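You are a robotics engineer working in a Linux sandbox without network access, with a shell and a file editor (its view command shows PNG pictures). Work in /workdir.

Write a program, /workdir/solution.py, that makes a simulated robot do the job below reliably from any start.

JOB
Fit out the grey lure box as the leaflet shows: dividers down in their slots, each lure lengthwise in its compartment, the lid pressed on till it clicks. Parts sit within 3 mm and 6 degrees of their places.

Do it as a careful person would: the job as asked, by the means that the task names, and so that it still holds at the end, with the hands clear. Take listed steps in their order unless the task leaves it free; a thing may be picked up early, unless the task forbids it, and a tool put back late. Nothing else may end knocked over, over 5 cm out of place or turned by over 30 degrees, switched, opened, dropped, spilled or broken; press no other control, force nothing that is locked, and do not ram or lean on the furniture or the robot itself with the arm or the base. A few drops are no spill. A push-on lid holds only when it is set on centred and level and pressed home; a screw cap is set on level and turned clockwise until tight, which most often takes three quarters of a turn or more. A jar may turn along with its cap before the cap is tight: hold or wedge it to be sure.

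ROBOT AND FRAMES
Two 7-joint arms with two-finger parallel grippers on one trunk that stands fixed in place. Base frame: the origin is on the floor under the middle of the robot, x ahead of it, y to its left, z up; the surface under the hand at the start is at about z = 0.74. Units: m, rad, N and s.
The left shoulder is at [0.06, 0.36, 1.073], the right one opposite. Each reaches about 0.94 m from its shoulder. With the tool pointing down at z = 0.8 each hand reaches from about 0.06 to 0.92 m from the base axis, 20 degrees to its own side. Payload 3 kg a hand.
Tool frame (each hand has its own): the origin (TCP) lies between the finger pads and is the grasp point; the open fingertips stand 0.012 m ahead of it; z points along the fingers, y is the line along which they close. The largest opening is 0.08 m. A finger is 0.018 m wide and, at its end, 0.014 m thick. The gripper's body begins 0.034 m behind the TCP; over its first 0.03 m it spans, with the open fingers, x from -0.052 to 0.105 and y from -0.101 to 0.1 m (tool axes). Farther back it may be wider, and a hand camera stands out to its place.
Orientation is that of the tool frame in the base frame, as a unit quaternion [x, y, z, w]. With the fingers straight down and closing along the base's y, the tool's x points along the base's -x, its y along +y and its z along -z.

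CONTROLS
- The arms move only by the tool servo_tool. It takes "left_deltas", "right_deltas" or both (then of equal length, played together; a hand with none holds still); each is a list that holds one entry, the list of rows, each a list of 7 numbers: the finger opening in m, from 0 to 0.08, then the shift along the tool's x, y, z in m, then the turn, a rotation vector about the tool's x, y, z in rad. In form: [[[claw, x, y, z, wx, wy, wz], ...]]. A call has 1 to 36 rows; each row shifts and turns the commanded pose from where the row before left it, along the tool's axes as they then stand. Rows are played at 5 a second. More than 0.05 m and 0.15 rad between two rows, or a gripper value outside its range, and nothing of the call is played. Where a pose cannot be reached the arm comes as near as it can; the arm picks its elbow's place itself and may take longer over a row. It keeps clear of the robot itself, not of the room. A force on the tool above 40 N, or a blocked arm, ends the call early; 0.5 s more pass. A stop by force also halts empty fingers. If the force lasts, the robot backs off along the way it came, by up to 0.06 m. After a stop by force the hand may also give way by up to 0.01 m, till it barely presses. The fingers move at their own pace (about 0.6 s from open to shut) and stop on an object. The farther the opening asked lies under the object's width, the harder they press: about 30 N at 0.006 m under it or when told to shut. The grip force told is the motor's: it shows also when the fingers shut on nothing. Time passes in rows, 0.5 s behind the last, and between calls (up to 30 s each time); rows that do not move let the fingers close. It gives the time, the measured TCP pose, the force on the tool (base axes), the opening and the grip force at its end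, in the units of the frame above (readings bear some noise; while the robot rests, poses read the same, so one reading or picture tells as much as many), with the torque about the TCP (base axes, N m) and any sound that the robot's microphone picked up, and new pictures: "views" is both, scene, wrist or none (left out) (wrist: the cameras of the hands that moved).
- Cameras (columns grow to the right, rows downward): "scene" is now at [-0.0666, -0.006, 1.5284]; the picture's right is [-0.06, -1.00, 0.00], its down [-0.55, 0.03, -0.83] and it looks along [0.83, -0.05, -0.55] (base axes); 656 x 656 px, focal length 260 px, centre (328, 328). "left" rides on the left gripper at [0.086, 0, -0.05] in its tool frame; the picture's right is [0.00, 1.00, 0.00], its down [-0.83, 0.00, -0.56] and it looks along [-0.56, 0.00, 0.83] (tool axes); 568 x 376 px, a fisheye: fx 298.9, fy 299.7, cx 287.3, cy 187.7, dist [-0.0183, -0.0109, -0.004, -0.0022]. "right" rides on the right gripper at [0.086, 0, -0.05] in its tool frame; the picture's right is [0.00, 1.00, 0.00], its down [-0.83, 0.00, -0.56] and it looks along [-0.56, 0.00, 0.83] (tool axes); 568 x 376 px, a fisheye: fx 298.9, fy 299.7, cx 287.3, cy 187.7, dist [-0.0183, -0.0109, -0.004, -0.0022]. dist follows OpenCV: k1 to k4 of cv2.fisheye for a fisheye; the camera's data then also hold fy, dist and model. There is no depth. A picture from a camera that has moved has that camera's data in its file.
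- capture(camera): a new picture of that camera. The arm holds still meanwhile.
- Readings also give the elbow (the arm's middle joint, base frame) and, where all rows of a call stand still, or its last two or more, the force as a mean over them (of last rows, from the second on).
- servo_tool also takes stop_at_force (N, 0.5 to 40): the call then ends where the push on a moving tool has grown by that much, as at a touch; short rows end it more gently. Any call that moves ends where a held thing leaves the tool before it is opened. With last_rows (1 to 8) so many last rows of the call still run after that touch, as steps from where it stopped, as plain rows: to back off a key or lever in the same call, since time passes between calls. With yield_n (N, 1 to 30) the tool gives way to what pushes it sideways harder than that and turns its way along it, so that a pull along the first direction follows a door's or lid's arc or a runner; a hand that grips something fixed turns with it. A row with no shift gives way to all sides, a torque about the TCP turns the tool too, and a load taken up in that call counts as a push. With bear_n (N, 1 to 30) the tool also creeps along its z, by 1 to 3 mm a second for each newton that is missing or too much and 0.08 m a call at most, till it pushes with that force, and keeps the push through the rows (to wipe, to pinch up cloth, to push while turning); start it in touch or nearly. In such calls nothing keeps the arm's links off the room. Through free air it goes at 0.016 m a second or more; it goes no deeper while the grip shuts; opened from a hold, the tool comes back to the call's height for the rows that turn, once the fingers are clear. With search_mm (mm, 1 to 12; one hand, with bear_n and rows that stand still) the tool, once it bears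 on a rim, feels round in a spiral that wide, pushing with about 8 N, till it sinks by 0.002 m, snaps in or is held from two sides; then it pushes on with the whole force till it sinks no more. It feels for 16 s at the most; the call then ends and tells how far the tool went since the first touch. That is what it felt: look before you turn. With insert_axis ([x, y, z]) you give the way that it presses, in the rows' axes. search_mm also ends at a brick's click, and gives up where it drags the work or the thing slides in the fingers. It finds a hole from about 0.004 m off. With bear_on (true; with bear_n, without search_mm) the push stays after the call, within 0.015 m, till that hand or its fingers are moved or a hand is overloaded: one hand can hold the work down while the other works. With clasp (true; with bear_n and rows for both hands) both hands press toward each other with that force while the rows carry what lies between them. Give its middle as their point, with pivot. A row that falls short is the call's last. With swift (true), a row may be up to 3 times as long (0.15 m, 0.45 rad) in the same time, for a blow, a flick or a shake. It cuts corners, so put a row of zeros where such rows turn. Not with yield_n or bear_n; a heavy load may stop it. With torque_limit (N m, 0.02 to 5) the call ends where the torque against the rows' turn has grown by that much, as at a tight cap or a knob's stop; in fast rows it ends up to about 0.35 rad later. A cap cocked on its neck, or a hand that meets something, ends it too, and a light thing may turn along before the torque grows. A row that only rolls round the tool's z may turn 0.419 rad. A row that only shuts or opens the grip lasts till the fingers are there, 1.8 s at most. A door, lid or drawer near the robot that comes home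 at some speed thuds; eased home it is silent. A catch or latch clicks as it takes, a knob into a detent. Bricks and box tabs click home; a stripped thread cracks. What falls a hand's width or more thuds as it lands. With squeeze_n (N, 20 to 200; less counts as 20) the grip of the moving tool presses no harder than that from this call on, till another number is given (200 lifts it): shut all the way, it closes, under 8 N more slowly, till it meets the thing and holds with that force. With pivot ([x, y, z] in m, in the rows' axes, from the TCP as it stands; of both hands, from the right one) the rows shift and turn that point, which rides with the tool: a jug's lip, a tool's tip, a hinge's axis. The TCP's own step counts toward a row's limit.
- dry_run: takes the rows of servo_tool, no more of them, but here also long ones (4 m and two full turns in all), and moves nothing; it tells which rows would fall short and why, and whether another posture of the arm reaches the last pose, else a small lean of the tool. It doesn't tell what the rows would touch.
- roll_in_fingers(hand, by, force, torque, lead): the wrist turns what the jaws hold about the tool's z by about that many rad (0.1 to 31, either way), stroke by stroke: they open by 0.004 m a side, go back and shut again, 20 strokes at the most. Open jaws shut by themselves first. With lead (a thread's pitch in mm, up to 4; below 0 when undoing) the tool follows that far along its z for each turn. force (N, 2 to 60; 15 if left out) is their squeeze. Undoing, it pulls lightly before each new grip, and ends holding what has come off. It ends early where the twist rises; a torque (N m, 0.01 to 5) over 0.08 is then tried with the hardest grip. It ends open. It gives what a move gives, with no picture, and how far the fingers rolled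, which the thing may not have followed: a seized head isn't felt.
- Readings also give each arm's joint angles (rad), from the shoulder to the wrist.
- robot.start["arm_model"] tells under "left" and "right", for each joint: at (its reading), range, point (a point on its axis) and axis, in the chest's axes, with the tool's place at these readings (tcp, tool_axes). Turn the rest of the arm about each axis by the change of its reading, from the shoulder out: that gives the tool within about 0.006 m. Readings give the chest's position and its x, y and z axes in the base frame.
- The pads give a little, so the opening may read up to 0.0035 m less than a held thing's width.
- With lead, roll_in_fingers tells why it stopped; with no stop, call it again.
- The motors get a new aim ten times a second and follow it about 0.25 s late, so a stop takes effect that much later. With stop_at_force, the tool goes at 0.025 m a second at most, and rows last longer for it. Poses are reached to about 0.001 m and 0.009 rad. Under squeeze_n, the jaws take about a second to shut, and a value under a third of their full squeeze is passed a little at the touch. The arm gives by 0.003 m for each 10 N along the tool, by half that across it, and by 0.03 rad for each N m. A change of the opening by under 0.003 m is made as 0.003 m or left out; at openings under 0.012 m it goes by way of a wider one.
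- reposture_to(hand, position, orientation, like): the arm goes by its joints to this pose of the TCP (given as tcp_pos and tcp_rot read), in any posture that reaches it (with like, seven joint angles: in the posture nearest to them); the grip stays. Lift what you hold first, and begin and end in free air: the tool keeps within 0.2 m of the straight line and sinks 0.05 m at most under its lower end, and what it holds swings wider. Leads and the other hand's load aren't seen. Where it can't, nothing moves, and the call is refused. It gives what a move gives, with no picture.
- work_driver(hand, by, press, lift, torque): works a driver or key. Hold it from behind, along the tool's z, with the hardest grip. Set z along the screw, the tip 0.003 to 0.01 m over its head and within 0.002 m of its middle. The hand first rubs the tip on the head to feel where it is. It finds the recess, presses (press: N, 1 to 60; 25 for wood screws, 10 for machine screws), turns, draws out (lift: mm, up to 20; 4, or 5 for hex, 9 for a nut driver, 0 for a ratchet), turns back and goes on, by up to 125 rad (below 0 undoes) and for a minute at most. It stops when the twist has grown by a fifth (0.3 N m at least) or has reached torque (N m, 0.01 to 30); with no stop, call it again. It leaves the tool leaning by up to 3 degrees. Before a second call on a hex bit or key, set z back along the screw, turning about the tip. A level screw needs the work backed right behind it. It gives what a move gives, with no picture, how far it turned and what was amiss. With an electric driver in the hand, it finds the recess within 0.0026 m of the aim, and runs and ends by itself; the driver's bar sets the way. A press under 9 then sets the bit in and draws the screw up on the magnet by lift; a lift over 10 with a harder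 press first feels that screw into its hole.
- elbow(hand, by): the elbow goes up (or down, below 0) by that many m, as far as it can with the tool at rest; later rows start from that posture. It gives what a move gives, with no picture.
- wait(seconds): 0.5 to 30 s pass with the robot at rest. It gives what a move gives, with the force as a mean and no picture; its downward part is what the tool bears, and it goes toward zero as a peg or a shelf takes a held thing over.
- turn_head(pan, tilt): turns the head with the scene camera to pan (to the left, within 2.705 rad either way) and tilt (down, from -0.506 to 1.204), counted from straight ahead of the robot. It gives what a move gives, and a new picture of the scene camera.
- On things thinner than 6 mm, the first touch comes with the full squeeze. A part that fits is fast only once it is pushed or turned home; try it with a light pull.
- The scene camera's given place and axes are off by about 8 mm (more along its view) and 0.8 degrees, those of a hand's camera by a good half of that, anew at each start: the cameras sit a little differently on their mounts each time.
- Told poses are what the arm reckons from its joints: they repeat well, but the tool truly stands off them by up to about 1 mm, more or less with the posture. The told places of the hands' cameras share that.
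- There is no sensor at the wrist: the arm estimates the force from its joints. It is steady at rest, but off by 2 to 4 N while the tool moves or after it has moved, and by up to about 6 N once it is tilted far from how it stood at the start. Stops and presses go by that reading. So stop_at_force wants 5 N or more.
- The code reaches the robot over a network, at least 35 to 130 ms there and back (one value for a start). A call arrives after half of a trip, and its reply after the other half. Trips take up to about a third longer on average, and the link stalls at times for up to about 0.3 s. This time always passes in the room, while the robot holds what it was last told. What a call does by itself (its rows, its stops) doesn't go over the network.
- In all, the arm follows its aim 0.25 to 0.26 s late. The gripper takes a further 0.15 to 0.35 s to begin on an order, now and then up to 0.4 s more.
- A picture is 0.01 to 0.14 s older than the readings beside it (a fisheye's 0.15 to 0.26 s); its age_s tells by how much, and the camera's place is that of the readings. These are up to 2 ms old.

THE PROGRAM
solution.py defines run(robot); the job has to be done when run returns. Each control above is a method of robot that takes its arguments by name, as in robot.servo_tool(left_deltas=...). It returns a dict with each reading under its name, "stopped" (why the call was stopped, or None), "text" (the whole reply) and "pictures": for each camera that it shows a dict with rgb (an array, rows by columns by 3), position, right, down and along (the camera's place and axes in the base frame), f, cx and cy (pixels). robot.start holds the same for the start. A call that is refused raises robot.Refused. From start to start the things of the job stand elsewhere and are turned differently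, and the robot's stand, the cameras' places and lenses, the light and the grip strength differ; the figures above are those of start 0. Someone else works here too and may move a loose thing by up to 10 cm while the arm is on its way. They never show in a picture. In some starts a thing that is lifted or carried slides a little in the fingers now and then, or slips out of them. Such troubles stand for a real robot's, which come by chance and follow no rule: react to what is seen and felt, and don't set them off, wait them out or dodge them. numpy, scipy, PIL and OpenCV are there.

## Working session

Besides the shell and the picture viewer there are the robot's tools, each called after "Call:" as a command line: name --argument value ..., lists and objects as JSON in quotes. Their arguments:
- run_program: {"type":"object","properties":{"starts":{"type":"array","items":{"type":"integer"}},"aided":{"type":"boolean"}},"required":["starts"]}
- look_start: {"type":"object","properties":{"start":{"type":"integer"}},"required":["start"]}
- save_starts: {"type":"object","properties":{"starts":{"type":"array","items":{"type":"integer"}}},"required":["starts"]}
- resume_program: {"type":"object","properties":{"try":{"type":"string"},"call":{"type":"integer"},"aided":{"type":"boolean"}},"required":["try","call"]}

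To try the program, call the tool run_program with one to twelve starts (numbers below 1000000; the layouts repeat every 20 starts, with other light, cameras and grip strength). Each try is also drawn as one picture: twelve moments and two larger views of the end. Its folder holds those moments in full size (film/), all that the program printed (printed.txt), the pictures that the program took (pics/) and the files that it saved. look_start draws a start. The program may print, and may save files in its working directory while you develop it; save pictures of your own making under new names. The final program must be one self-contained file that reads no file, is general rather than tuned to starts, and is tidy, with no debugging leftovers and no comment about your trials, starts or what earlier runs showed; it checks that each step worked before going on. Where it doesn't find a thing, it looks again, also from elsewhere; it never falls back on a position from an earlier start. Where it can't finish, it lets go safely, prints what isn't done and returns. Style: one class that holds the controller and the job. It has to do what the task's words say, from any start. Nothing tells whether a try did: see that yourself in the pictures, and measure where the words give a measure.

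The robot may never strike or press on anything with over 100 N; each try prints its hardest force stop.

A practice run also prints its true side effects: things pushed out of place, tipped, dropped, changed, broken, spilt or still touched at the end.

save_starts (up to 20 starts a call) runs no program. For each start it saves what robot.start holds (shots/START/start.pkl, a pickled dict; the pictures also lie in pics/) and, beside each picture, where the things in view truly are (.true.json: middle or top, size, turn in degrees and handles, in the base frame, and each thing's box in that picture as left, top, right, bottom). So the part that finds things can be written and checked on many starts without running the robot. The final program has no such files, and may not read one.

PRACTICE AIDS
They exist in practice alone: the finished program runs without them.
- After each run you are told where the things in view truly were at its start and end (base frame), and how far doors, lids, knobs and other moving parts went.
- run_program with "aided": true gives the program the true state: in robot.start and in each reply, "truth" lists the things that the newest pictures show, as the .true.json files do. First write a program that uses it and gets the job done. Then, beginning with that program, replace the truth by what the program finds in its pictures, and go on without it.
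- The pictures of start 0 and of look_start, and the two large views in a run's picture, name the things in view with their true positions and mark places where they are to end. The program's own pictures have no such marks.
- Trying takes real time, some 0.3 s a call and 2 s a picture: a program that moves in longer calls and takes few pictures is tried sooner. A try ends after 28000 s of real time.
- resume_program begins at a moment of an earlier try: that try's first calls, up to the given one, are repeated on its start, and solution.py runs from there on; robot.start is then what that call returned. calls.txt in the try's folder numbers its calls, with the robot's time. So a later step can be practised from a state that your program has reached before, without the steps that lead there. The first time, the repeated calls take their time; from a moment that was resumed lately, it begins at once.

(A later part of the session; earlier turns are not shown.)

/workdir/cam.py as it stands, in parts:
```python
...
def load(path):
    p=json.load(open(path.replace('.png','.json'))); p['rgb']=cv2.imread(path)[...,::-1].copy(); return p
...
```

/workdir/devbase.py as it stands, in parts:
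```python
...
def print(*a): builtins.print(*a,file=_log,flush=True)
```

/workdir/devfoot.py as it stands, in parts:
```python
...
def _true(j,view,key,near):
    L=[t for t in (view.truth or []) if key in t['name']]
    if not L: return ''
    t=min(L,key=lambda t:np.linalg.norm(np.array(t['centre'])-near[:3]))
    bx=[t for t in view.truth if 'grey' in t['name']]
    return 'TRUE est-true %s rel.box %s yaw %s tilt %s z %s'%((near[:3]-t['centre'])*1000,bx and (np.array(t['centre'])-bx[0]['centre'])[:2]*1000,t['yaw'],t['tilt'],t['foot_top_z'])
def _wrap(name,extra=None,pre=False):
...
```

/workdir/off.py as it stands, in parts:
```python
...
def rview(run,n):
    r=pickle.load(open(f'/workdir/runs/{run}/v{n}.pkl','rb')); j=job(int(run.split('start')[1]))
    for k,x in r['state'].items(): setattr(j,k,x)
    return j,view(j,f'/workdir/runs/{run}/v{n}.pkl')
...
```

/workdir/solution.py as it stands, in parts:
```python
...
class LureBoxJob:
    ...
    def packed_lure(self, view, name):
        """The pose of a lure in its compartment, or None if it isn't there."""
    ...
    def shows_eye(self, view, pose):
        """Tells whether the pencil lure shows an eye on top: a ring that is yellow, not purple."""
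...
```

```bash
cd /workdir && grep -A70 'centre_lure' runs/080_start308/log.txt | grep -E 'packed|lower|eye|roll' | sed 's/TRUE est-true//;s/= \[.*err/err/' | cut -c1-150 | head -30
```

```text
 - packed_lure (v6, purple) err [ 3.2 -5.1  0.  -4.7]  [ 0.6  0.2 -0.1] rel.box [  2. -58.] yaw -5.0 tilt 90 z [0.758, 0.777]
  - lower (0.7814, 5, 0.003) = True at [  1.8 -56.  788.7  -2.6   0.1  -0. ] F [-0.9, 0.2, 0.9] 
 - packed_lure (v7, purple) err [ 0.5  0.5  0.  -0.3]  [-0.6  1.2  0.1] rel.box [  0. -53.] yaw 0.0 tilt 90 z [0.758, 0.777]
 - shows_eye (v7, [  0.2 -52.5 767.1 -90.5]) = False 
 > roll_over (purple, v7, [  0.2 -52.5 767.1 -90.5]) t 162.6 left q [0.2 0.7 0.3] max q1 0.29
  - lower (0.7846, 5, 0.003) = True at [  2.  -52.9 789.   -0.3  -0.1   0.1] F [0.0, 0.8, 1.6] 
  - lower (0.7846, 5, 0.003) = True at [ -6.9 -35.9 789.9  -0.1  15.2  -0. ] F [0.1, 0.0, 0.0] 
 < roll_over  = True 
 - packed_lure (v8, purple) err [-0.5 -0.2 -0.  -0. ]  [-1.5  0.8 -0.8] rel.box [  0. -54.] yaw -1.0 tilt 90 z [0.755, 0.78]
  - lower (0.7817, 5, 0.003) = True at [ -0.8 -53.1 789.6  -0.6   0.    0.1] F [-1.0, 1.1, 0.2] 
 > roll_over (purple, v8, [ -1.1 -53.2 767.2 -90.7]) t 193.0 left q [0.3 0.5 0.3] max q1 0.32
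  - lower (0.7847, 5, 0.003) = True at [  1.5 -53.8 789.8  -1.1   0.1   0.1] F [1.3, 0.5, 0.6] 
  - lower (0.7847, 5, 0.003) = True at [ -7.2 -35.1 790.4  -0.8  14.5  -0.1] F [-1.8, 1.1, 1.1] 
 < roll_over  = True 
 - packed_lure (v9, purple) err [-0.7 -0.8  0.  -2.5]  [-1.6  0.5 -0.8] rel.box [  0. -54.] yaw -4.0 tilt 90 z [0.755, 0.78]
  - lower (0.7817, 5, 0.003) = True at [ -0.3 -53.6 789.4  -2.1  -0.3   0.3] F [1.2, -0.4, 1.1] 
 > roll_over (purple, v9, [ -1.3 -53.8 767.2 -93.2]) t 222.5 left q [0.3 0.5 0.2] max q1 0.34
  - lower (0.7847, 5, 0.003) = True at [  1.7 -53.1 789.8  -0.7   0.    0. ] F [-0.5, 0.9, -0.7] 
  - lower (0.7847, 5, 0.003) = True at [ -7.8 -35.3 790.8  -0.8  14.9   0.1] F [-2.0, -0.3, 0.8] 
 < roll_over  = True 
 - packed_lure (v10, purple) err [ 5.  -0.2 -0.  -0.1]  [-0.6  0.8  0.8] rel.box [  5. -54.] yaw -169.0 tilt 90 z [0.758, 0.775]
  - lower (0.7813, 5, 0.003) = True at [  2.  -53.2 787.   -0.8  -0.1   0. ] F [-1.9, 0.5, 0.9] 
 - packed_lure (v11, purple) err [ 0.3  0.   0.  -0. ]  [-0.7  0.7  0.8] rel.box [  0. -53.] yaw -63.0 tilt 90 z [0.758, 0.775]
 - shows_eye (v11, [ -0.3 -53.  766.8 -90.7]) = True 
```

```bash
cd /workdir && cat > t65.py <<'EOF'
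from off import *
D=[d for d in pickle.load(open('v/eyes.pkl','rb')) if d[0]=='purple']; n=0
for d in D:
    j,v=rview(d[3],d[4]); r=j.shows_eye(v,j.packed_lure(v,'purple')); n+=r
    if not r: print(d[3],d[4],d[5],d[6])
print(n,len(D))
EOF
timeout 500 python3 t65.py; cat src/[a-z]_*.py > solution.py && awk 'length>100' solution.py; python3 -c "import solution" && python3 -m pyflakes solution.py 2>&1 | head -5; cp solution.py final_v3.py; md5sum solution.py
```

```text
025_start6 73 177.0 [0.758, 0.777]
025_start6 74 -180.0 [0.758, 0.777]
061_start123 77 -166.0 [0.755, 0.78]
127 130
python3.13: No module named pyflakes
772e9e8aa5991e73e94312173f1e4eb5  solution.py
```

Call:
run_program --starts '[410,411,412,413,414,415,416,417,418,419]'

```text
start 410: the program ran to its end; ended at 519 s after 385 calls; force stops 0; side effects: none; picture: runs/081_start410/film.png
truly, at the start (base frame, m): orange divider middle [0.358, -0.065, 0.771], turned -90.0 degrees; orange divider middle [0.358, -0.107, 0.771], turned -90.0 degrees; orange divider middle [0.358, -0.149, 0.771], turned -90.0 degrees; orange divider middle [0.358, -0.191, 0.771], turned -90.0 degrees; green minnow lure middle [0.48, -0.095, 0.762], turned -75.0 degrees; blue minnow lure middle [0.555, 0.16, 0.762], turned -75.0 degrees; pink popper lure middle [0.425, -0.095, 0.763], turned -88.0 degrees; purple pencil lure middle [0.555, 0.03, 0.762], turned -74.0 degrees; red crankbait lure middle [0.425, -0.205, 0.763], turned -80.0 degrees; yellow crankbait lure middle [0.575, 0.27, 0.763], turned -80.0 degrees; black crankbait lure middle [0.535, -0.095, 0.763], turned -80.0 degrees; clear lid middle [0.406, 0.331, 0.767], turned 171.0 degrees; lure box leaflet middle [0.744,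 0.047, 0.873], turned -92.0 degrees; lure packing board middle [0.47, 0.1, 0.753], turned -90.0 degrees; grey lure box middle [0.425, 0.1, 0.771], turned -90.0 degrees
truly, at the end (base frame, m): orange divider middle [0.468, 0.1, 0.772], turned -90.0 degrees; orange divider middle [0.425, 0.1, 0.772], turned -90.0 degrees; orange divider middle [0.38, 0.136, 0.772], turned -90.0 degrees; orange divider middle [0.38, 0.065, 0.772], turned -90.0 degrees; green minnow lure middle [0.468, 0.153, 0.766], turned -73.0 degrees; blue minnow lure middle [0.469, 0.048, 0.766], turned -74.0 degrees; pink popper lure middle [0.424, 0.153, 0.767], turned -89.0 degrees; purple pencil lure middle [0.425, 0.048, 0.766], turned -72.0 degrees; red crankbait lure middle [0.381, 0.171, 0.767], turned -78.0 degrees; yellow crankbait lure middle [0.381, 0.1, 0.767], turned -77.0 degrees; black crankbait lure middle [0.379, 0.029, 0.767], turned -82.0 degrees; clear lid middle [0.424, 0.101, 0.794], turned 90.0 degrees
Trouble: the green left the fingers
Trouble: the pink does not show where it was last seen
The box is fitted out.

start 411: the program ran to its end; ended at 539 s after 383 calls; force stops 0; side effects: none; picture: runs/081_start411/film.png
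truly, at the start (base frame, m): orange divider middle [0.558, -0.065, 0.771], turned -90.0 degrees; orange divider middle [0.558, -0.107, 0.771], turned -90.0 degrees; orange divider middle [0.558, -0.149, 0.771], turned -90.0 degrees; orange divider middle [0.558, -0.191, 0.771], turned -90.0 degrees; green minnow lure middle [0.68, -0.095, 0.762], turned -71.0 degrees; blue minnow lure middle [0.755, 0.16, 0.762], turned -71.0 degrees; pink popper lure middle [0.625, -0.095, 0.763], turned -87.0 degrees; purple pencil lure middle [0.755, 0.03, 0.762], turned -70.0 degrees; red crankbait lure middle [0.625, -0.205, 0.763], turned -78.0 degrees; yellow crankbait lure middle [0.775, 0.27, 0.763], turned -78.0 degrees; black crankbait lure middle [0.735, -0.095, 0.763], turned -78.0 degrees; clear lid middle [0.555, 0.4, 0.765], turned -86.0 degrees; grey lure box middle [0.625, 0.1, 0.771], turned -90.0 degrees; lure packing board middle [0.67, 0.1, 0.753], turned -90.0 degrees
truly, at the end (base frame, m): orange divider middle [0.669, 0.098, 0.772], turned -90.0 degrees; orange divider middle [0.625, 0.099, 0.772], turned -90.0 degrees; orange divider middle [0.581, 0.135, 0.772], turned -90.0 degrees; orange divider middle [0.58, 0.064, 0.772], turned -90.0 degrees; green minnow lure middle [0.671, 0.152, 0.766], turned -74.0 degrees; blue minnow lure middle [0.669, 0.046, 0.766], turned -74.0 degrees; pink popper lure middle [0.625, 0.152, 0.767], turned -89.0 degrees; purple pencil lure middle [0.625, 0.047, 0.766], turned -73.0 degrees; red crankbait lure middle [0.582, 0.169, 0.767], turned -80.0 degrees; yellow crankbait lure middle [0.58, 0.099, 0.767], turned -79.0 degrees; black crankbait lure middle [0.58, 0.028, 0.767], turned -81.0 degrees; clear lid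 middle [0.625, 0.099, 0.794], turned -90.0 degrees
Trouble: the divider left the fingers
The box is fitted out.

start 412: the program ran to its end; ended at 611 s after 418 calls; force stops 1, the hardest at 40 N; side effects: none; picture: runs/081_start412/film.png
truly, at the start (base frame, m): orange divider middle [0.408, -0.115, 0.771], turned -90.0 degrees; orange divider middle [0.408, -0.157, 0.771], turned -90.0 degrees; orange divider middle [0.408, -0.199, 0.771], turned -90.0 degrees; orange divider middle [0.408, -0.241, 0.771], turned -90.0 degrees; green minnow lure middle [0.53, -0.145, 0.762], turned -75.0 degrees; blue minnow lure middle [0.605, 0.11, 0.762], turned -75.0 degrees; pink popper lure middle [0.475, -0.145, 0.763], turned -88.0 degrees; purple pencil lure middle [0.605, -0.02, 0.762], turned -74.0 degrees; red crankbait lure middle [0.475, -0.255, 0.763], turned -80.0 degrees; yellow crankbait lure middle [0.625, 0.22, 0.763], turned -80.0 degrees; black crankbait lure middle [0.585, -0.145, 0.763], turned -80.0 degrees; clear lid middle [0.458, 0.343, 0.767], turned 24.0 degrees; grey lure box middle [0.475, 0.05, 0.771], turned -90.0 degrees; lure packing board middle [0.52, 0.05, 0.753], turned -90.0 degrees; lure box leaflet middle [0.811, 0.065, 0.873], turned -95.0 degrees
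truly, at the end (base frame, m): orange divider middle [0.52, 0.049, 0.772], turned -90.0 degrees; orange divider middle [0.475, 0.049, 0.772], turned -90.0 degrees; orange divider middle [0.432, 0.085, 0.772], turned -90.0 degrees; orange divider middle [0.431, 0.014, 0.772], turned -90.0 degrees; green minnow lure middle [0.52, 0.103, 0.766], turned -75.0 degrees; blue minnow lure middle [0.519, -0.003, 0.766], turned -76.0 degrees; pink popper lure middle [0.476, 0.103, 0.767], turned -90.0 degrees; purple pencil lure middle [0.476, -0.003, 0.766], turned -75.0 degrees; red crankbait lure middle [0.432, 0.12, 0.767], turned -82.0 degrees; yellow crankbait lure middle [0.431, 0.05, 0.767], turned -79.0 degrees; black crankbait lure middle [0.431, -0.021, 0.767], turned -81.0 degrees; clear lid middle [0.475, 0.05, 0.794], turned 90.0 degrees
Trouble: the divider left the fingers
The box is fitted out.

start 413: the program ran to its end; ended at 501 s after 385 calls; force stops 0; side effects: none; picture: runs/081_start413/film.png
truly, at the start (base frame, m): orange divider middle [0.408, -0.165, 0.771], turned -90.0 degrees; orange divider middle [0.408, -0.207, 0.771], turned -90.0 degrees; orange divider middle [0.408, -0.249, 0.771], turned -90.0 degrees; orange divider middle [0.408, -0.291, 0.771], turned -90.0 degrees; green minnow lure middle [0.53, -0.195, 0.762], turned -75.0 degrees; blue minnow lure middle [0.605, 0.06, 0.762], turned -75.0 degrees; pink popper lure middle [0.475, -0.195, 0.763], turned -88.0 degrees; purple pencil lure middle [0.605, -0.07, 0.762], turned -75.0 degrees; red crankbait lure middle [0.475, -0.305, 0.763], turned -80.0 degrees; yellow crankbait lure middle [0.625, 0.17, 0.763], turned -80.0 degrees; black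 crankbait lure middle [0.585, -0.195, 0.763], turned -80.0 degrees; clear lid middle [0.461, 0.323, 0.767], turned -87.0 degrees; lure box leaflet middle [0.803, 0.056, 0.873], turned -94.0 degrees; grey lure box middle [0.475, 0.0, 0.771], turned -90.0 degrees; lure packing board middle [0.52, 0.0, 0.753], turned -90.0 degrees
truly, at the end (base frame, m): orange divider middle [0.52, 0.0, 0.772], turned -89.0 degrees; orange divider middle [0.475, 0.0, 0.772], turned -89.0 degrees; orange divider middle [0.43, 0.035, 0.772], turned -89.0 degrees; orange divider middle [0.431, -0.036, 0.772], turned -89.0 degrees; green minnow lure middle [0.519, 0.053, 0.766], turned -74.0 degrees; blue minnow lure middle [0.521, -0.052, 0.766], turned -75.0 degrees; pink popper lure middle [0.475, 0.053, 0.767], turned -89.0 degrees; purple pencil lure middle [0.477, -0.053, 0.766], turned -74.0 degrees; red crankbait lure middle [0.431, 0.07, 0.767], turned -81.0 degrees; yellow crankbait lure middle [0.431, -0.001, 0.767], turned -79.0 degrees; black crankbait lure middle [0.432, -0.071, 0.767], turned -82.0 degrees; clear lid middle [0.475, 0.0, 0.794], turned -89.0 degrees
Trouble: the blue left the fingers
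The box is fitted out.

start 414: the program ran to its end; ended at 477 s after 354 calls; force stops 0; side effects: none; picture: runs/081_start414/film.png
truly, at the start (base frame, m): orange divider middle [0.508, -0.115, 0.771], turned -90.0 degrees; orange divider middle [0.508, -0.157, 0.771], turned -90.0 degrees; orange divider middle [0.508, -0.199, 0.771], turned -90.0 degrees; orange divider middle [0.508, -0.241, 0.771], turned -90.0 degrees; green minnow lure middle [0.63, -0.145, 0.762], turned -73.0 degrees; blue minnow lure middle [0.705, 0.11, 0.762], turned -73.0 degrees; pink popper lure middle [0.575, -0.145, 0.763], turned -88.0 degrees; purple pencil lure middle [0.705, -0.02, 0.762], turned -72.0 degrees; red crankbait lure middle [0.575, -0.255, 0.763], turned -79.0 degrees; yellow crankbait lure middle [0.725, 0.22, 0.763], turned -79.0 degrees; black crankbait lure middle [0.685, -0.145, 0.763], turned -79.0 degrees; clear lid middle [0.53, 0.296, 0.767], turned 99.0 degrees; grey lure box middle [0.575, 0.05, 0.771], turned -90.0 degrees; lure packing board middle [0.62, 0.05, 0.753], turned -90.0 degrees; lure box leaflet middle [0.9, 0.063, 0.873], turned -86.0 degrees
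truly, at the end (base frame, m): orange divider middle [0.619, 0.052, 0.772], turned -90.0 degrees; orange divider middle [0.576, 0.052, 0.772], turned -90.0 degrees; orange divider middle [0.531, 0.087, 0.772], turned -90.0 degrees; orange divider middle [0.531, 0.017, 0.772], turned -90.0 degrees; green minnow lure middle [0.62, 0.104, 0.766], turned -74.0 degrees; blue minnow lure middle [0.619, -0.001, 0.766], turned -74.0 degrees; pink popper lure middle [0.576, 0.104, 0.767], turned -89.0 degrees; purple pencil lure middle [0.576, -0.001, 0.766], turned -73.0 degrees; red crankbait lure middle [0.53, 0.123, 0.767], turned -79.0 degrees; yellow crankbait lure middle [0.531, 0.052, 0.767], turned -79.0 degrees; black crankbait lure middle [0.531, -0.019, 0.767], turned -81.0 degrees; clear lid middle [0.575, 0.052, 0.794], turned 90.0 degrees
Trouble: the divider slid in the fingers
The box is fitted out.

start 415: the program ran to its end; ended at 480 s after 354 calls; force stops 0; side effects: none; picture: runs/081_start415/film.png
truly, at the start (base frame, m): orange divider middle [0.558, -0.065, 0.771], turned -90.0 degrees; orange divider middle [0.558, -0.107, 0.771], turned -90.0 degrees; orange divider middle [0.558, -0.149, 0.771], turned -90.0 degrees; orange divider middle [0.558, -0.191, 0.771], turned -90.0 degrees; green minnow lure middle [0.68, -0.095, 0.762], turned -73.0 degrees; blue minnow lure middle [0.755, 0.16, 0.762], turned -73.0 degrees; pink popper lure middle [0.625, -0.095, 0.763], turned -88.0 degrees; purple pencil lure middle [0.755, 0.03, 0.762], turned -73.0 degrees; red crankbait lure middle [0.625, -0.205, 0.763], turned -79.0 degrees; yellow crankbait lure middle [0.775, 0.27, 0.763], turned -79.0 degrees; black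 crankbait lure middle [0.735, -0.095, 0.763], turned -79.0 degrees; clear lid middle [0.585, 0.425, 0.767], turned -81.0 degrees; grey lure box middle [0.625, 0.1, 0.771], turned -90.0 degrees; lure packing board middle [0.67, 0.1, 0.753], turned -90.0 degrees
truly, at the end (base frame, m): orange divider middle [0.668, 0.1, 0.772], turned -90.0 degrees; orange divider middle [0.623, 0.1, 0.772], turned -90.0 degrees; orange divider middle [0.579, 0.135, 0.772], turned -90.0 degrees; orange divider middle [0.579, 0.065, 0.772], turned -90.0 degrees; green minnow lure middle [0.669, 0.152, 0.766], turned -75.0 degrees; blue minnow lure middle [0.668, 0.047, 0.766], turned -75.0 degrees; pink popper lure middle [0.625, 0.152, 0.767], turned -89.0 degrees; purple pencil lure middle [0.625, 0.046, 0.766], turned -75.0 degrees; red crankbait lure middle [0.58, 0.171, 0.767], turned -80.0 degrees; yellow crankbait lure middle [0.58, 0.1, 0.767], turned -81.0 degrees; black crankbait lure middle [0.58, 0.029, 0.767], turned -82.0 degrees; clear lid middle [0.624, 0.1, 0.794], turned -90.0 degrees
The box is fitted out.

start 416: the program ran to its end; ended at 442 s after 328 calls; force stops 0; side effects: none; picture: runs/081_start416/film.png
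truly, at the start (base frame, m): orange divider middle [0.458, -0.165, 0.771], turned -90.0 degrees; orange divider middle [0.458, -0.207, 0.771], turned -90.0 degrees; orange divider middle [0.458, -0.249, 0.771], turned -90.0 degrees; orange divider middle [0.458, -0.291, 0.771], turned -90.0 degrees; green minnow lure middle [0.58, -0.195, 0.762], turned -74.0 degrees; blue minnow lure middle [0.655, 0.06, 0.762], turned -74.0 degrees; pink popper lure middle [0.525, -0.195, 0.763], turned -88.0 degrees; purple pencil lure middle [0.655, -0.07, 0.762], turned -74.0 degrees; red crankbait lure middle [0.525, -0.305, 0.763], turned -80.0 degrees; yellow crankbait lure middle [0.675, 0.17, 0.763], turned -80.0 degrees; black crankbait lure middle [0.635, -0.195, 0.763], turned -80.0 degrees; clear lid middle [0.501, 0.32, 0.767], turned -63.0 degrees; grey lure box middle [0.525, 0.0, 0.771], turned -90.0 degrees; lure packing board middle [0.57, 0.0, 0.753], turned -90.0 degrees; lure box leaflet middle [0.865, -0.028, 0.873], turned -97.0 degrees
truly, at the end (base frame, m): orange divider middle [0.568, 0.001, 0.772], turned -90.0 degrees; orange divider middle [0.524, 0.001, 0.772], turned -90.0 degrees; orange divider middle [0.48, 0.036, 0.772], turned -90.0 degrees; orange divider middle [0.48, -0.034, 0.772], turned -90.0 degrees; green minnow lure middle [0.568, 0.053, 0.766], turned -71.0 degrees; blue minnow lure middle [0.568, -0.052, 0.766], turned -72.0 degrees; pink popper lure middle [0.523, 0.053, 0.767], turned -89.0 degrees; purple pencil lure middle [0.524, -0.053, 0.766], turned -71.0 degrees; red crankbait lure middle [0.48, 0.072, 0.767], turned -76.0 degrees; yellow crankbait lure middle [0.48, 0.001, 0.767], turned -77.0 degrees; black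 crankbait lure middle [0.479, -0.071, 0.767], turned -79.0 degrees; clear lid middle [0.524, 0.001, 0.794], turned -90.0 degrees
The box is fitted out.

start 417: the program ran to its end; ended at 450 s after 329 calls; force stops 0; side effects: none; picture: runs/081_start417/film.png
truly, at the start (base frame, m): orange divider middle [0.458, -0.065, 0.771], turned -90.0 degrees; orange divider middle [0.458, -0.107, 0.771], turned -90.0 degrees; orange divider middle [0.458, -0.149, 0.771], turned -90.0 degrees; orange divider middle [0.458, -0.191, 0.771], turned -90.0 degrees; green minnow lure middle [0.58, -0.095, 0.762], turned -74.0 degrees; blue minnow lure middle [0.655, 0.16, 0.762], turned -74.0 degrees; pink popper lure middle [0.525, -0.095, 0.763], turned -88.0 degrees; purple pencil lure middle [0.655, 0.03, 0.762], turned -74.0 degrees; red crankbait lure middle [0.525, -0.205, 0.763], turned -80.0 degrees; yellow crankbait lure middle [0.675, 0.27, 0.763], turned -80.0 degrees; black crankbait lure middle [0.635, -0.095, 0.763], turned -80.0 degrees; clear lid middle [0.502, 0.375, 0.767], turned -103.0 degrees; grey lure box middle [0.525, 0.1, 0.771], turned -90.0 degrees; lure packing board middle [0.57, 0.1, 0.753], turned -90.0 degrees; lure box leaflet middle [0.846, 0.148, 0.873], turned -93.0 degrees
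truly, at the end (base frame, m): orange divider middle [0.568, 0.101, 0.772], turned -90.0 degrees; orange divider middle [0.524, 0.102, 0.772], turned -90.0 degrees; orange divider middle [0.48, 0.137, 0.772], turned -90.0 degrees; orange divider middle [0.48, 0.066, 0.772], turned -90.0 degrees; green minnow lure middle [0.569, 0.153, 0.766], turned -74.0 degrees; blue minnow lure middle [0.568, 0.048, 0.766], turned -74.0 degrees; pink popper lure middle [0.525, 0.154, 0.767], turned -89.0 degrees; purple pencil lure middle [0.524, 0.048, 0.766], turned -74.0 degrees; red crankbait lure middle [0.48, 0.172, 0.767], turned -79.0 degrees; yellow crankbait lure middle [0.479, 0.101, 0.767], turned -79.0 degrees; black crankbait lure middle [0.481, 0.031, 0.767], turned -81.0 degrees; clear lid middle [0.524, 0.102, 0.794], turned -90.0 degrees
Trouble: the lid does not show where it was last seen
The box is fitted out.

start 418: the program ran to its end; ended at 441 s after 332 calls; force stops 0; side effects: none; picture: runs/081_start418/film.png
truly, at the start (base frame, m): orange divider middle [0.508, -0.015, 0.771], turned -90.0 degrees; orange divider middle [0.508, -0.057, 0.771], turned -90.0 degrees; orange divider middle [0.508, -0.099, 0.771], turned -90.0 degrees; orange divider middle [0.508, -0.141, 0.771], turned -90.0 degrees; green minnow lure middle [0.63, -0.045, 0.762], turned -75.0 degrees; blue minnow lure middle [0.705, 0.21, 0.762], turned -75.0 degrees; pink popper lure middle [0.575, -0.045, 0.763], turned -88.0 degrees; purple pencil lure middle [0.705, 0.08, 0.762], turned -75.0 degrees; red crankbait lure middle [0.575, -0.155, 0.763], turned -80.0 degrees; yellow crankbait lure middle [0.725, 0.32, 0.763], turned -80.0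 degrees; black crankbait lure middle [0.685, -0.045, 0.763], turned -80.0 degrees; clear lid middle [0.564, 0.41, 0.767], turned -80.0 degrees; grey lure box middle [0.575, 0.15, 0.771], turned -90.0 degrees; lure packing board middle [0.62, 0.15, 0.753], turned -90.0 degrees
truly, at the end (base frame, m): orange divider middle [0.62, 0.151, 0.772], turned -90.0 degrees; orange divider middle [0.576, 0.151, 0.772], turned -90.0 degrees; orange divider middle [0.532, 0.186, 0.772], turned -90.0 degrees; orange divider middle [0.531, 0.116, 0.772], turned -90.0 degrees; green minnow lure middle [0.62, 0.204, 0.766], turned -74.0 degrees; blue minnow lure middle [0.62, 0.098, 0.766], turned -75.0 degrees; pink popper lure middle [0.575, 0.205, 0.767], turned -89.0 degrees; purple pencil lure middle [0.576, 0.099, 0.766], turned -74.0 degrees; red crankbait lure middle [0.532, 0.222, 0.767], turned -80.0 degrees; yellow crankbait lure middle [0.532, 0.151, 0.767], turned -80.0 degrees; black crankbait lure middle [0.531, 0.081, 0.767], turned -81.0 degrees; clear lid middle [0.576, 0.151, 0.794], turned -90.0 degrees
The box is fitted out.

start 419: the program ran to its end; ended at 454 s after 331 calls; force stops 0; side effects: none; picture: runs/081_start419/film.png
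truly, at the start (base frame, m): orange divider middle [0.408, -0.065, 0.771], turned -90.0 degrees; orange divider middle [0.408, -0.107, 0.771], turned -90.0 degrees; orange divider middle [0.408, -0.149, 0.771], turned -90.0 degrees; orange divider middle [0.408, -0.191, 0.771], turned -90.0 degrees; green minnow lure middle [0.53, -0.095, 0.762], turned -72.0 degrees; blue minnow lure middle [0.605, 0.16, 0.762], turned -72.0 degrees; pink popper lure middle [0.475, -0.095, 0.763], turned -88.0 degrees; purple pencil lure middle [0.605, 0.03, 0.762], turned -71.0 degrees; red crankbait lure middle [0.475, -0.205, 0.763], turned -78.0 degrees; yellow crankbait lure middle [0.625, 0.27, 0.763], turned -78.0 degrees; black crankbait lure middle [0.585, -0.095, 0.763], turned -78.0 degrees; clear lid middle [0.416, 0.392, 0.766], turned -87.0 degrees; lure box leaflet middle [0.814, 0.174, 0.873], turned -82.0 degrees; grey lure box middle [0.475, 0.1, 0.771], turned -90.0 degrees; lure packing board middle [0.52, 0.1, 0.753], turned -90.0 degrees
truly, at the end (base frame, m): orange divider middle [0.519, 0.1, 0.772], turned -90.0 degrees; orange divider middle [0.475, 0.1, 0.772], turned -90.0 degrees; orange divider middle [0.43, 0.135, 0.772], turned -91.0 degrees; orange divider middle [0.431, 0.065, 0.772], turned -90.0 degrees; green minnow lure middle [0.519, 0.153, 0.766], turned -74.0 degrees; blue minnow lure middle [0.52, 0.047, 0.766], turned -75.0 degrees; pink popper lure middle [0.475, 0.153, 0.767], turned -89.0 degrees; purple pencil lure middle [0.476, 0.047, 0.766], turned -74.0 degrees; red crankbait lure middle [0.43, 0.172, 0.767], turned -78.0 degrees; yellow crankbait lure middle [0.429, 0.101, 0.767], turned -78.0 degrees; black crankbait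 lure middle [0.43, 0.029, 0.767], turned -81.0 degrees; clear lid middle [0.475, 0.1, 0.794], turned -90.0 degrees
Trouble: the pink does not show where it was last seen
The box is fitted out.
```

```bash
cd /workdir && md5sum solution.py final_v3.py && wc -l solution.py && ls | head -100 && ls -d */ | head -50
```

```text
772e9e8aa5991e73e94312173f1e4eb5  solution.py
772e9e8aa5991e73e94312173f1e4eb5  final_v3.py
1593 solution.py
cal.pkl
cam.py
dev.sh
devbase.py
devfoot.py
dl.sh
e1.py
e10.py
e11.py
e12.py
e13.py
e14.py
e15.py
e16.py
e17.py
e18.py
e19.py
e2.py
e20.py
e21.py
e22.py
e3.py
e4.py
e5.py
e6.py
e7.py
e8.py
e9.py
ed.py
final_v1.py
final_v2.py
final_v3.py
ks.pkl
meas.py
mk.sh
off.py
p1.py
p2.py
p3.py
p4.py
p5.py
p6.py
pics
runs
shots
show.py
solution.py
src
src_ctx10
src_ctx4
src_ctx7
src_ctx8
src_ctx9
start0
stats.py
sum.py
t1.py
t10.py
t11.py
t12.py
t13.py
t14.py
t15.py
t16.py
t17.py
t18.py
t19.py
t2.py
t20.py
t21.py
t22.py
t23.py
t24.py
t25.py
t26.py
t27.py
t28.py
t29.py
t3.py
t30.py
t31.py
t32.py
t33.py
t34.py
t34.txt
t35.py
t36.py
t37.py
t38.py
t39.py
t4.py
t40.py
t41.py
t42.py
t43.py
t44.py
t45.py
t46.py
t47.py
t48.py
pics/
runs/
shots/
src/
src_ctx10/
src_ctx4/
src_ctx7/
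src_ctx8/
src_ctx9/
start0/
v/
```

```bash
cd /workdir && cat meas.py && find . -maxdepth 3 -type d -path '*081*' | head -30
```

```text
import numpy as np,sys
# end positions in mm as told after each try: 4 dividers, green, blue, pink, purple, red, yellow, black, lid
PLAN=np.array([(44.5,0),(0,0),(-44.5,35.3),(-44.5,-35.3),(44.5,53),(44.5,-53),(0,53),(0,-53),(-44.5,70.7),(-44.5,0),(-44.5,-70.7)])
for line in sys.stdin:
    v=np.array(line.split(),float); P=v[1:].reshape(-1,2); e=np.linalg.norm(P[:-1]-P[-1]-PLAN,axis=1)
    print(int(v[0]),'worst divider %.1f mm, worst lure %.1f mm'%(e[:4].max(),e[4:].max()))
./runs/081_start413
./runs/081_start413/film
./runs/081_start413/pics
./runs/081_start412
./runs/081_start412/film
./runs/081_start412/pics
./runs/081_start411
./runs/081_start411/film
./runs/081_start411/pics
./runs/081_start414
./runs/081_start414/film
./runs/081_start414/pics
./runs/081_start416
./runs/081_start416/film
./runs/081_start416/pics
./runs/081_start410
./runs/081_start410/film
./runs/081_start410/pics
./runs/081_start418
./runs/081_start418/film
./runs/081_start418/pics
./runs/081_start415
./runs/081_start415/film
./runs/081_start415/pics
./runs/081_start417
./runs/081_start417/film
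./runs/081_start417/pics
./runs/081_start419
./runs/081_start419/film
./runs/081_start419/pics
```

```bash
cd /workdir && ls runs/081_start412 && cat runs/081_start412/printed.txt && grep -n -i -E 'force|stop' runs/081_start412/calls.txt | head -40; head -5 runs/081_start412/calls.txt | cut -c1-300
```

```text
calls.txt
film
film.png
pics
printed.txt
solution.py
Trouble: the divider left the fingers
The box is fitted out.
1 1.0 s servo_tool
2 3.4 s servo_tool
3 4.5 s servo_tool
4 7.3 s servo_tool
5 10.7 s servo_tool
```

```bash
cd /workdir && cat runs/081_start412/calls.txt | awk '{printf "%s | ", $0} END{print ""}' | cut -c1-6000; ls runs/081_start412/pics | head -150 | tr '\n' ' '
```

```text
1 1.0 s servo_tool | 2 3.4 s servo_tool | 3 4.5 s servo_tool | 4 7.3 s servo_tool | 5 10.7 s servo_tool | 6 10.8 s capture | 7 11.1 s capture | 8 13.2 s servo_tool | 9 13.4 s capture | 10 15.0 s servo_tool | 11 15.1 s capture | 12 16.8 s servo_tool | 13 16.9 s capture | 14 20.8 s servo_tool | 15 20.9 s capture | 16 23.1 s servo_tool | 17 23.2 s capture | 18 26.1 s servo_tool | 19 27.3 s servo_tool | 20 28.6 s servo_tool | 21 30.4 s servo_tool | 22 30.5 s capture | 23 31.6 s servo_tool | 24 34.5 s servo_tool | 25 35.7 s servo_tool | 26 36.7 s servo_tool | 27 38.0 s servo_tool | 28 38.1 s capture | 29 40.2 s servo_tool | 30 40.3 s capture | 31 42.2 s servo_tool | 32 42.3 s capture | 33 45.2 s servo_tool | 34 46.5 s servo_tool | 35 47.7 s servo_tool | 36 49.7 s servo_tool | 37 49.9 s capture | 38 50.9 s servo_tool | 39 51.1 s capture | 40 52.1 s servo_tool | 41 52.3 s capture | 42 53.4 s servo_tool | 43 56.2 s servo_tool | 44 57.4 s servo_tool | 45 58.4 s servo_tool | 46 59.7 s servo_tool | 47 59.8 s capture | 48 62.2 s servo_tool | 49 62.4 s capture | 50 64.4 s servo_tool | 51 64.6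 s capture | 52 67.4 s servo_tool | 53 68.6 s servo_tool | 54 69.8 s servo_tool | 55 70.8 s servo_tool | 56 71.8 s servo_tool | 57 73.0 s servo_tool | 58 77.5 s servo_tool | 59 80.7 s servo_tool | 60 80.8 s capture | 61 83.9 s servo_tool | 62 84.0 s capture | 63 86.3 s servo_tool | 64 86.4 s capture | 65 89.0 s servo_tool | 66 89.2 s capture | 67 91.1 s servo_tool | 68 91.3 s capture | 69 93.4 s servo_tool | 70 97.9 s servo_tool | 71 101.5 s servo_tool | 72 101.6 s capture | 73 101.8 s capture | 74 104.0 s servo_tool | 75 104.1 s capture | 76 105.7 s servo_tool | 77 105.8 s capture | 78 107.5 s servo_tool | 79 107.6 s capture | 80 109.8 s servo_tool | 81 109.9 s capture | 82 111.8 s servo_tool | 83 111.9 s capture | 84 114.5 s servo_tool | 85 114.7 s capture | 86 116.8 s servo_tool | 87 116.9 s capture | 88 121.7 s servo_tool | 89 124.7 s servo_tool | 90 127.8 s servo_tool | 91 128.8 s servo_tool | 92 129.8 s servo_tool | 93 130.7 s servo_tool | 94 131.7 s servo_tool | 95 133.5 s servo_tool | 96 135.0 s servo_tool | 97 136.0 s servo_tool | 98 137.8 s servo_tool | 99 139.0 s servo_tool | 100 141.0 s servo_tool | 101 144.6 s servo_tool | 102 145.8 s servo_tool | 103 146.9 s servo_tool | 104 147.9 s servo_tool | 105 149.1 s servo_tool | 106 153.8 s servo_tool | 107 153.9 s capture | 108 156.4 s servo_tool | 109 156.5 s capture | 110 159.2 s servo_tool | 111 159.3 s capture | 112 161.2 s servo_tool | 113 161.3 s capture | 114 164.7 s servo_tool | 115 167.7 s servo_tool | 116 170.9 s servo_tool | 117 172.0 s servo_tool | 118 173.2 s servo_tool | 119 174.4 s servo_tool | 120 179.9 s servo_tool | 121 183.6 s servo_tool | 122 184.8 s servo_tool | 123 185.9 s servo_tool | 124 186.9 s servo_tool | 125 188.1 s servo_tool | 126 192.8 s servo_tool | 127 192.9 s capture | 128 195.2 s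 servo_tool | 129 195.3 s capture | 130 198.1 s servo_tool | 131 198.3 s capture | 132 200.2 s servo_tool | 133 200.3 s capture | 134 203.4 s servo_tool | 135 206.4 s servo_tool | 136 209.8 s servo_tool | 137 210.8 s servo_tool | 138 212.1 s servo_tool | 139 213.3 s servo_tool | 140 217.5 s servo_tool | 141 220.4 s servo_tool | 142 223.4 s servo_tool | 143 224.8 s servo_tool | 144 225.9 s servo_tool | 145 229.1 s servo_tool | 146 230.1 s servo_tool | 147 232.2 s servo_tool | 148 233.6 s servo_tool | 149 236.4 s servo_tool | 150 237.5 s servo_tool | 151 240.7 s servo_tool | 152 242.5 s servo_tool | 153 244.4 s servo_tool | 154 247.1 s servo_tool | 155 248.1 s servo_tool | 156 249.3 s servo_tool | 157 249.5 s capture | 158 250.5 s servo_tool | 159 253.4 s servo_tool | 160 254.4 s servo_tool | 161 255.4 s servo_tool | 162 256.7 s servo_tool | 163 256.8 s capture | 164 259.3 s servo_tool | 165 259.4 s capture | 166 261.2 s servo_tool | 167 261.4 s capture | 168 264.3 s servo_tool | 169 265.3 s servo_tool | 170 266.5 s servo_tool | 171 268.8 s servo_tool | 172 268.9 s capture | 173 270.0 s servo_tool | 174 270.1 s capture | 175 271.2 s servo_tool | 176 274.1 s servo_tool | 177 275.3 s servo_tool | 178 276.3 s servo_tool | 179 277.6 s servo_tool | 180 277.7 s capture | 181 279.6 s servo_tool | 182 279.7 s capture | 183 283.9 s servo_tool | 184 284.0 s capture | 185 286.8 s servo_tool | 186 288.8 s servo_tool | 187 289.8 s servo_tool | 188 291.0 s servo_tool | 189 291.1 s capture | 190 292.4 s servo_tool | 191 294.0 s servo_tool | 192 295.4 s servo_tool | 193 296.9 s servo_tool | 194 297.0 s capture | 195 298.6 s servo_tool | 196 299.7 s servo_tool | 197 300.7 s servo_tool | 198 303.9 s servo_tool | 199 304.1 s capture | 200 306.0 s servo_tool | 201 306.1 s capture | 202 310.1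 s servo_tool | 203 310.2 s capture | 204 312.9 s servo_tool | 205 314.8 s servo_tool | 206 315.9 s servo_tool | 207 317.1 s servo_tool | 208 317.2 s capture | 209 318.5 s servo_tool | 210 319.9 s servo_tool | 211 321.3 s servo_tool | 212 321.4 s capture | 213 323.1 s servo_tool | 214 324.3 s servo_tool | 215 325.4 s servo_tool | 216 329.0 s servo_tool | 217 329.1 s capture | 218 331.0 s servo_tool | 219 331.1 s capture | 220 335.0 s servo_tool | 221 335.1 s capture | 222 337.9 s servo_tool | 223 339.7 s servo_tool | 224 340.8 s servo_tool | 225 342.0 s servo_tool | 226 342.1 s capture | 227 343.4 s servo_tool | 228 345.2 s servo_tool | 229 346.5 s servo_tool | 230 346.6 s capture | 231 348.2 s servo_tool | 232 349.3 s servo_tool | 233 350.3 s servo_tool | 234 353.9 s servo_tool | 235 354.1 s capture | 236 355.8 s servo_tool | 237 355.9 s capture | 238 359.8 s servo_tool | 239 359.9 s capture | 240 362.7 s servo_tool | 241 364.5 s servo_tool | 242 365.6 s servo_tool | 243 366.6 s servo_tool | 244 366.7 s capture | 245 368.0 s servo_tool | 246 369.3 s servo_tool | 247 371.3 s servo_tool | 248 372.5 s servo_tool | 249 372.6 s capture | 250 374.4 s servo_tool | 251 375.6 s servo_tool | 252 376.6 s servo_tool | 253 380.2 s servo_tool | 254 380.4 s capture | 255 382.9 s servo_tool | 256 3
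000_left.json 000_left.png 000_right.json 000_right.png 000_scene.json 000_scene.png 007_left.json 007_left.png 008_left.json 008_left.png 011_left.json 011_left.png 013_left.json 013_left.png 015_left.json 015_left.png 018_left.json 018_left.png 020_left.json 020_left.png 026_left.json 026_left.png 034_left.json 034_left.png 036_left.json 036_left.png 039_left.json 039_left.png 045_left.json 045_left.png 047_left.json 047_left.png 049_left.json 049_left.png 057_left.json 057_left.png 059_left.json 059_left.png 062_left.json 062_left.png 073_left.json 073_left.png 076_left.json 076_left.png 078_left.json 078_left.png 081_left.json 081_left.png 083_left.json 083_left.png 088_right.json 088_right.png 089_right.json 089_right.png 092_right.json 092_right.png 094_right.json 094_right.png 096_right.json 096_right.png 099_right.json 099_right.png 101_right.json 101_right.png 103_right.json 103_right.png 106_right.json 106_right.png 130_right.json 130_right.png 133_right.json 133_right.png 135_right.json 135_right.png 137_right.json 137_right.png 154_right.json 154_right.png 157_right.json 157_right.png 159_right.json 159_right.png 161_right.json 161_right.png 189_left.json 189_left.png 196_left.json 196_left.png 198_left.json 198_left.png 200_left.json 200_left.png 205_left.json 205_left.png 208_left.json 208_left.png 214_left.json 214_left.png 216_left.json 216_left.png 219_left.json 219_left.png 224_left.json 224_left.png 229_left.json 229_left.png 235_left.json 235_left.png 237_left.json 237_left.png 239_left.json 239_left.png 245_left.json 245_left.png 249_left.json 249_left.png 254_left.json 254_left.png 256_left.json 256_left.png 259_left.json 259_left.png 264_left.json 264_left.png 268_left.json 268_left.png 274_left.json 274_left.png 276_left.json 276_left.png 278_left.json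 278_left.png 283_left.json 283_left.png 288_left.json 288_left.png 294_left.json 294_left.png 296_left.json 296_left.png 298_left.json 298_left.png 304_left.json 304_left.png 310_left.json 310_left.png 315_left.json 315_left.png 320_right.json 320_right.png 
```

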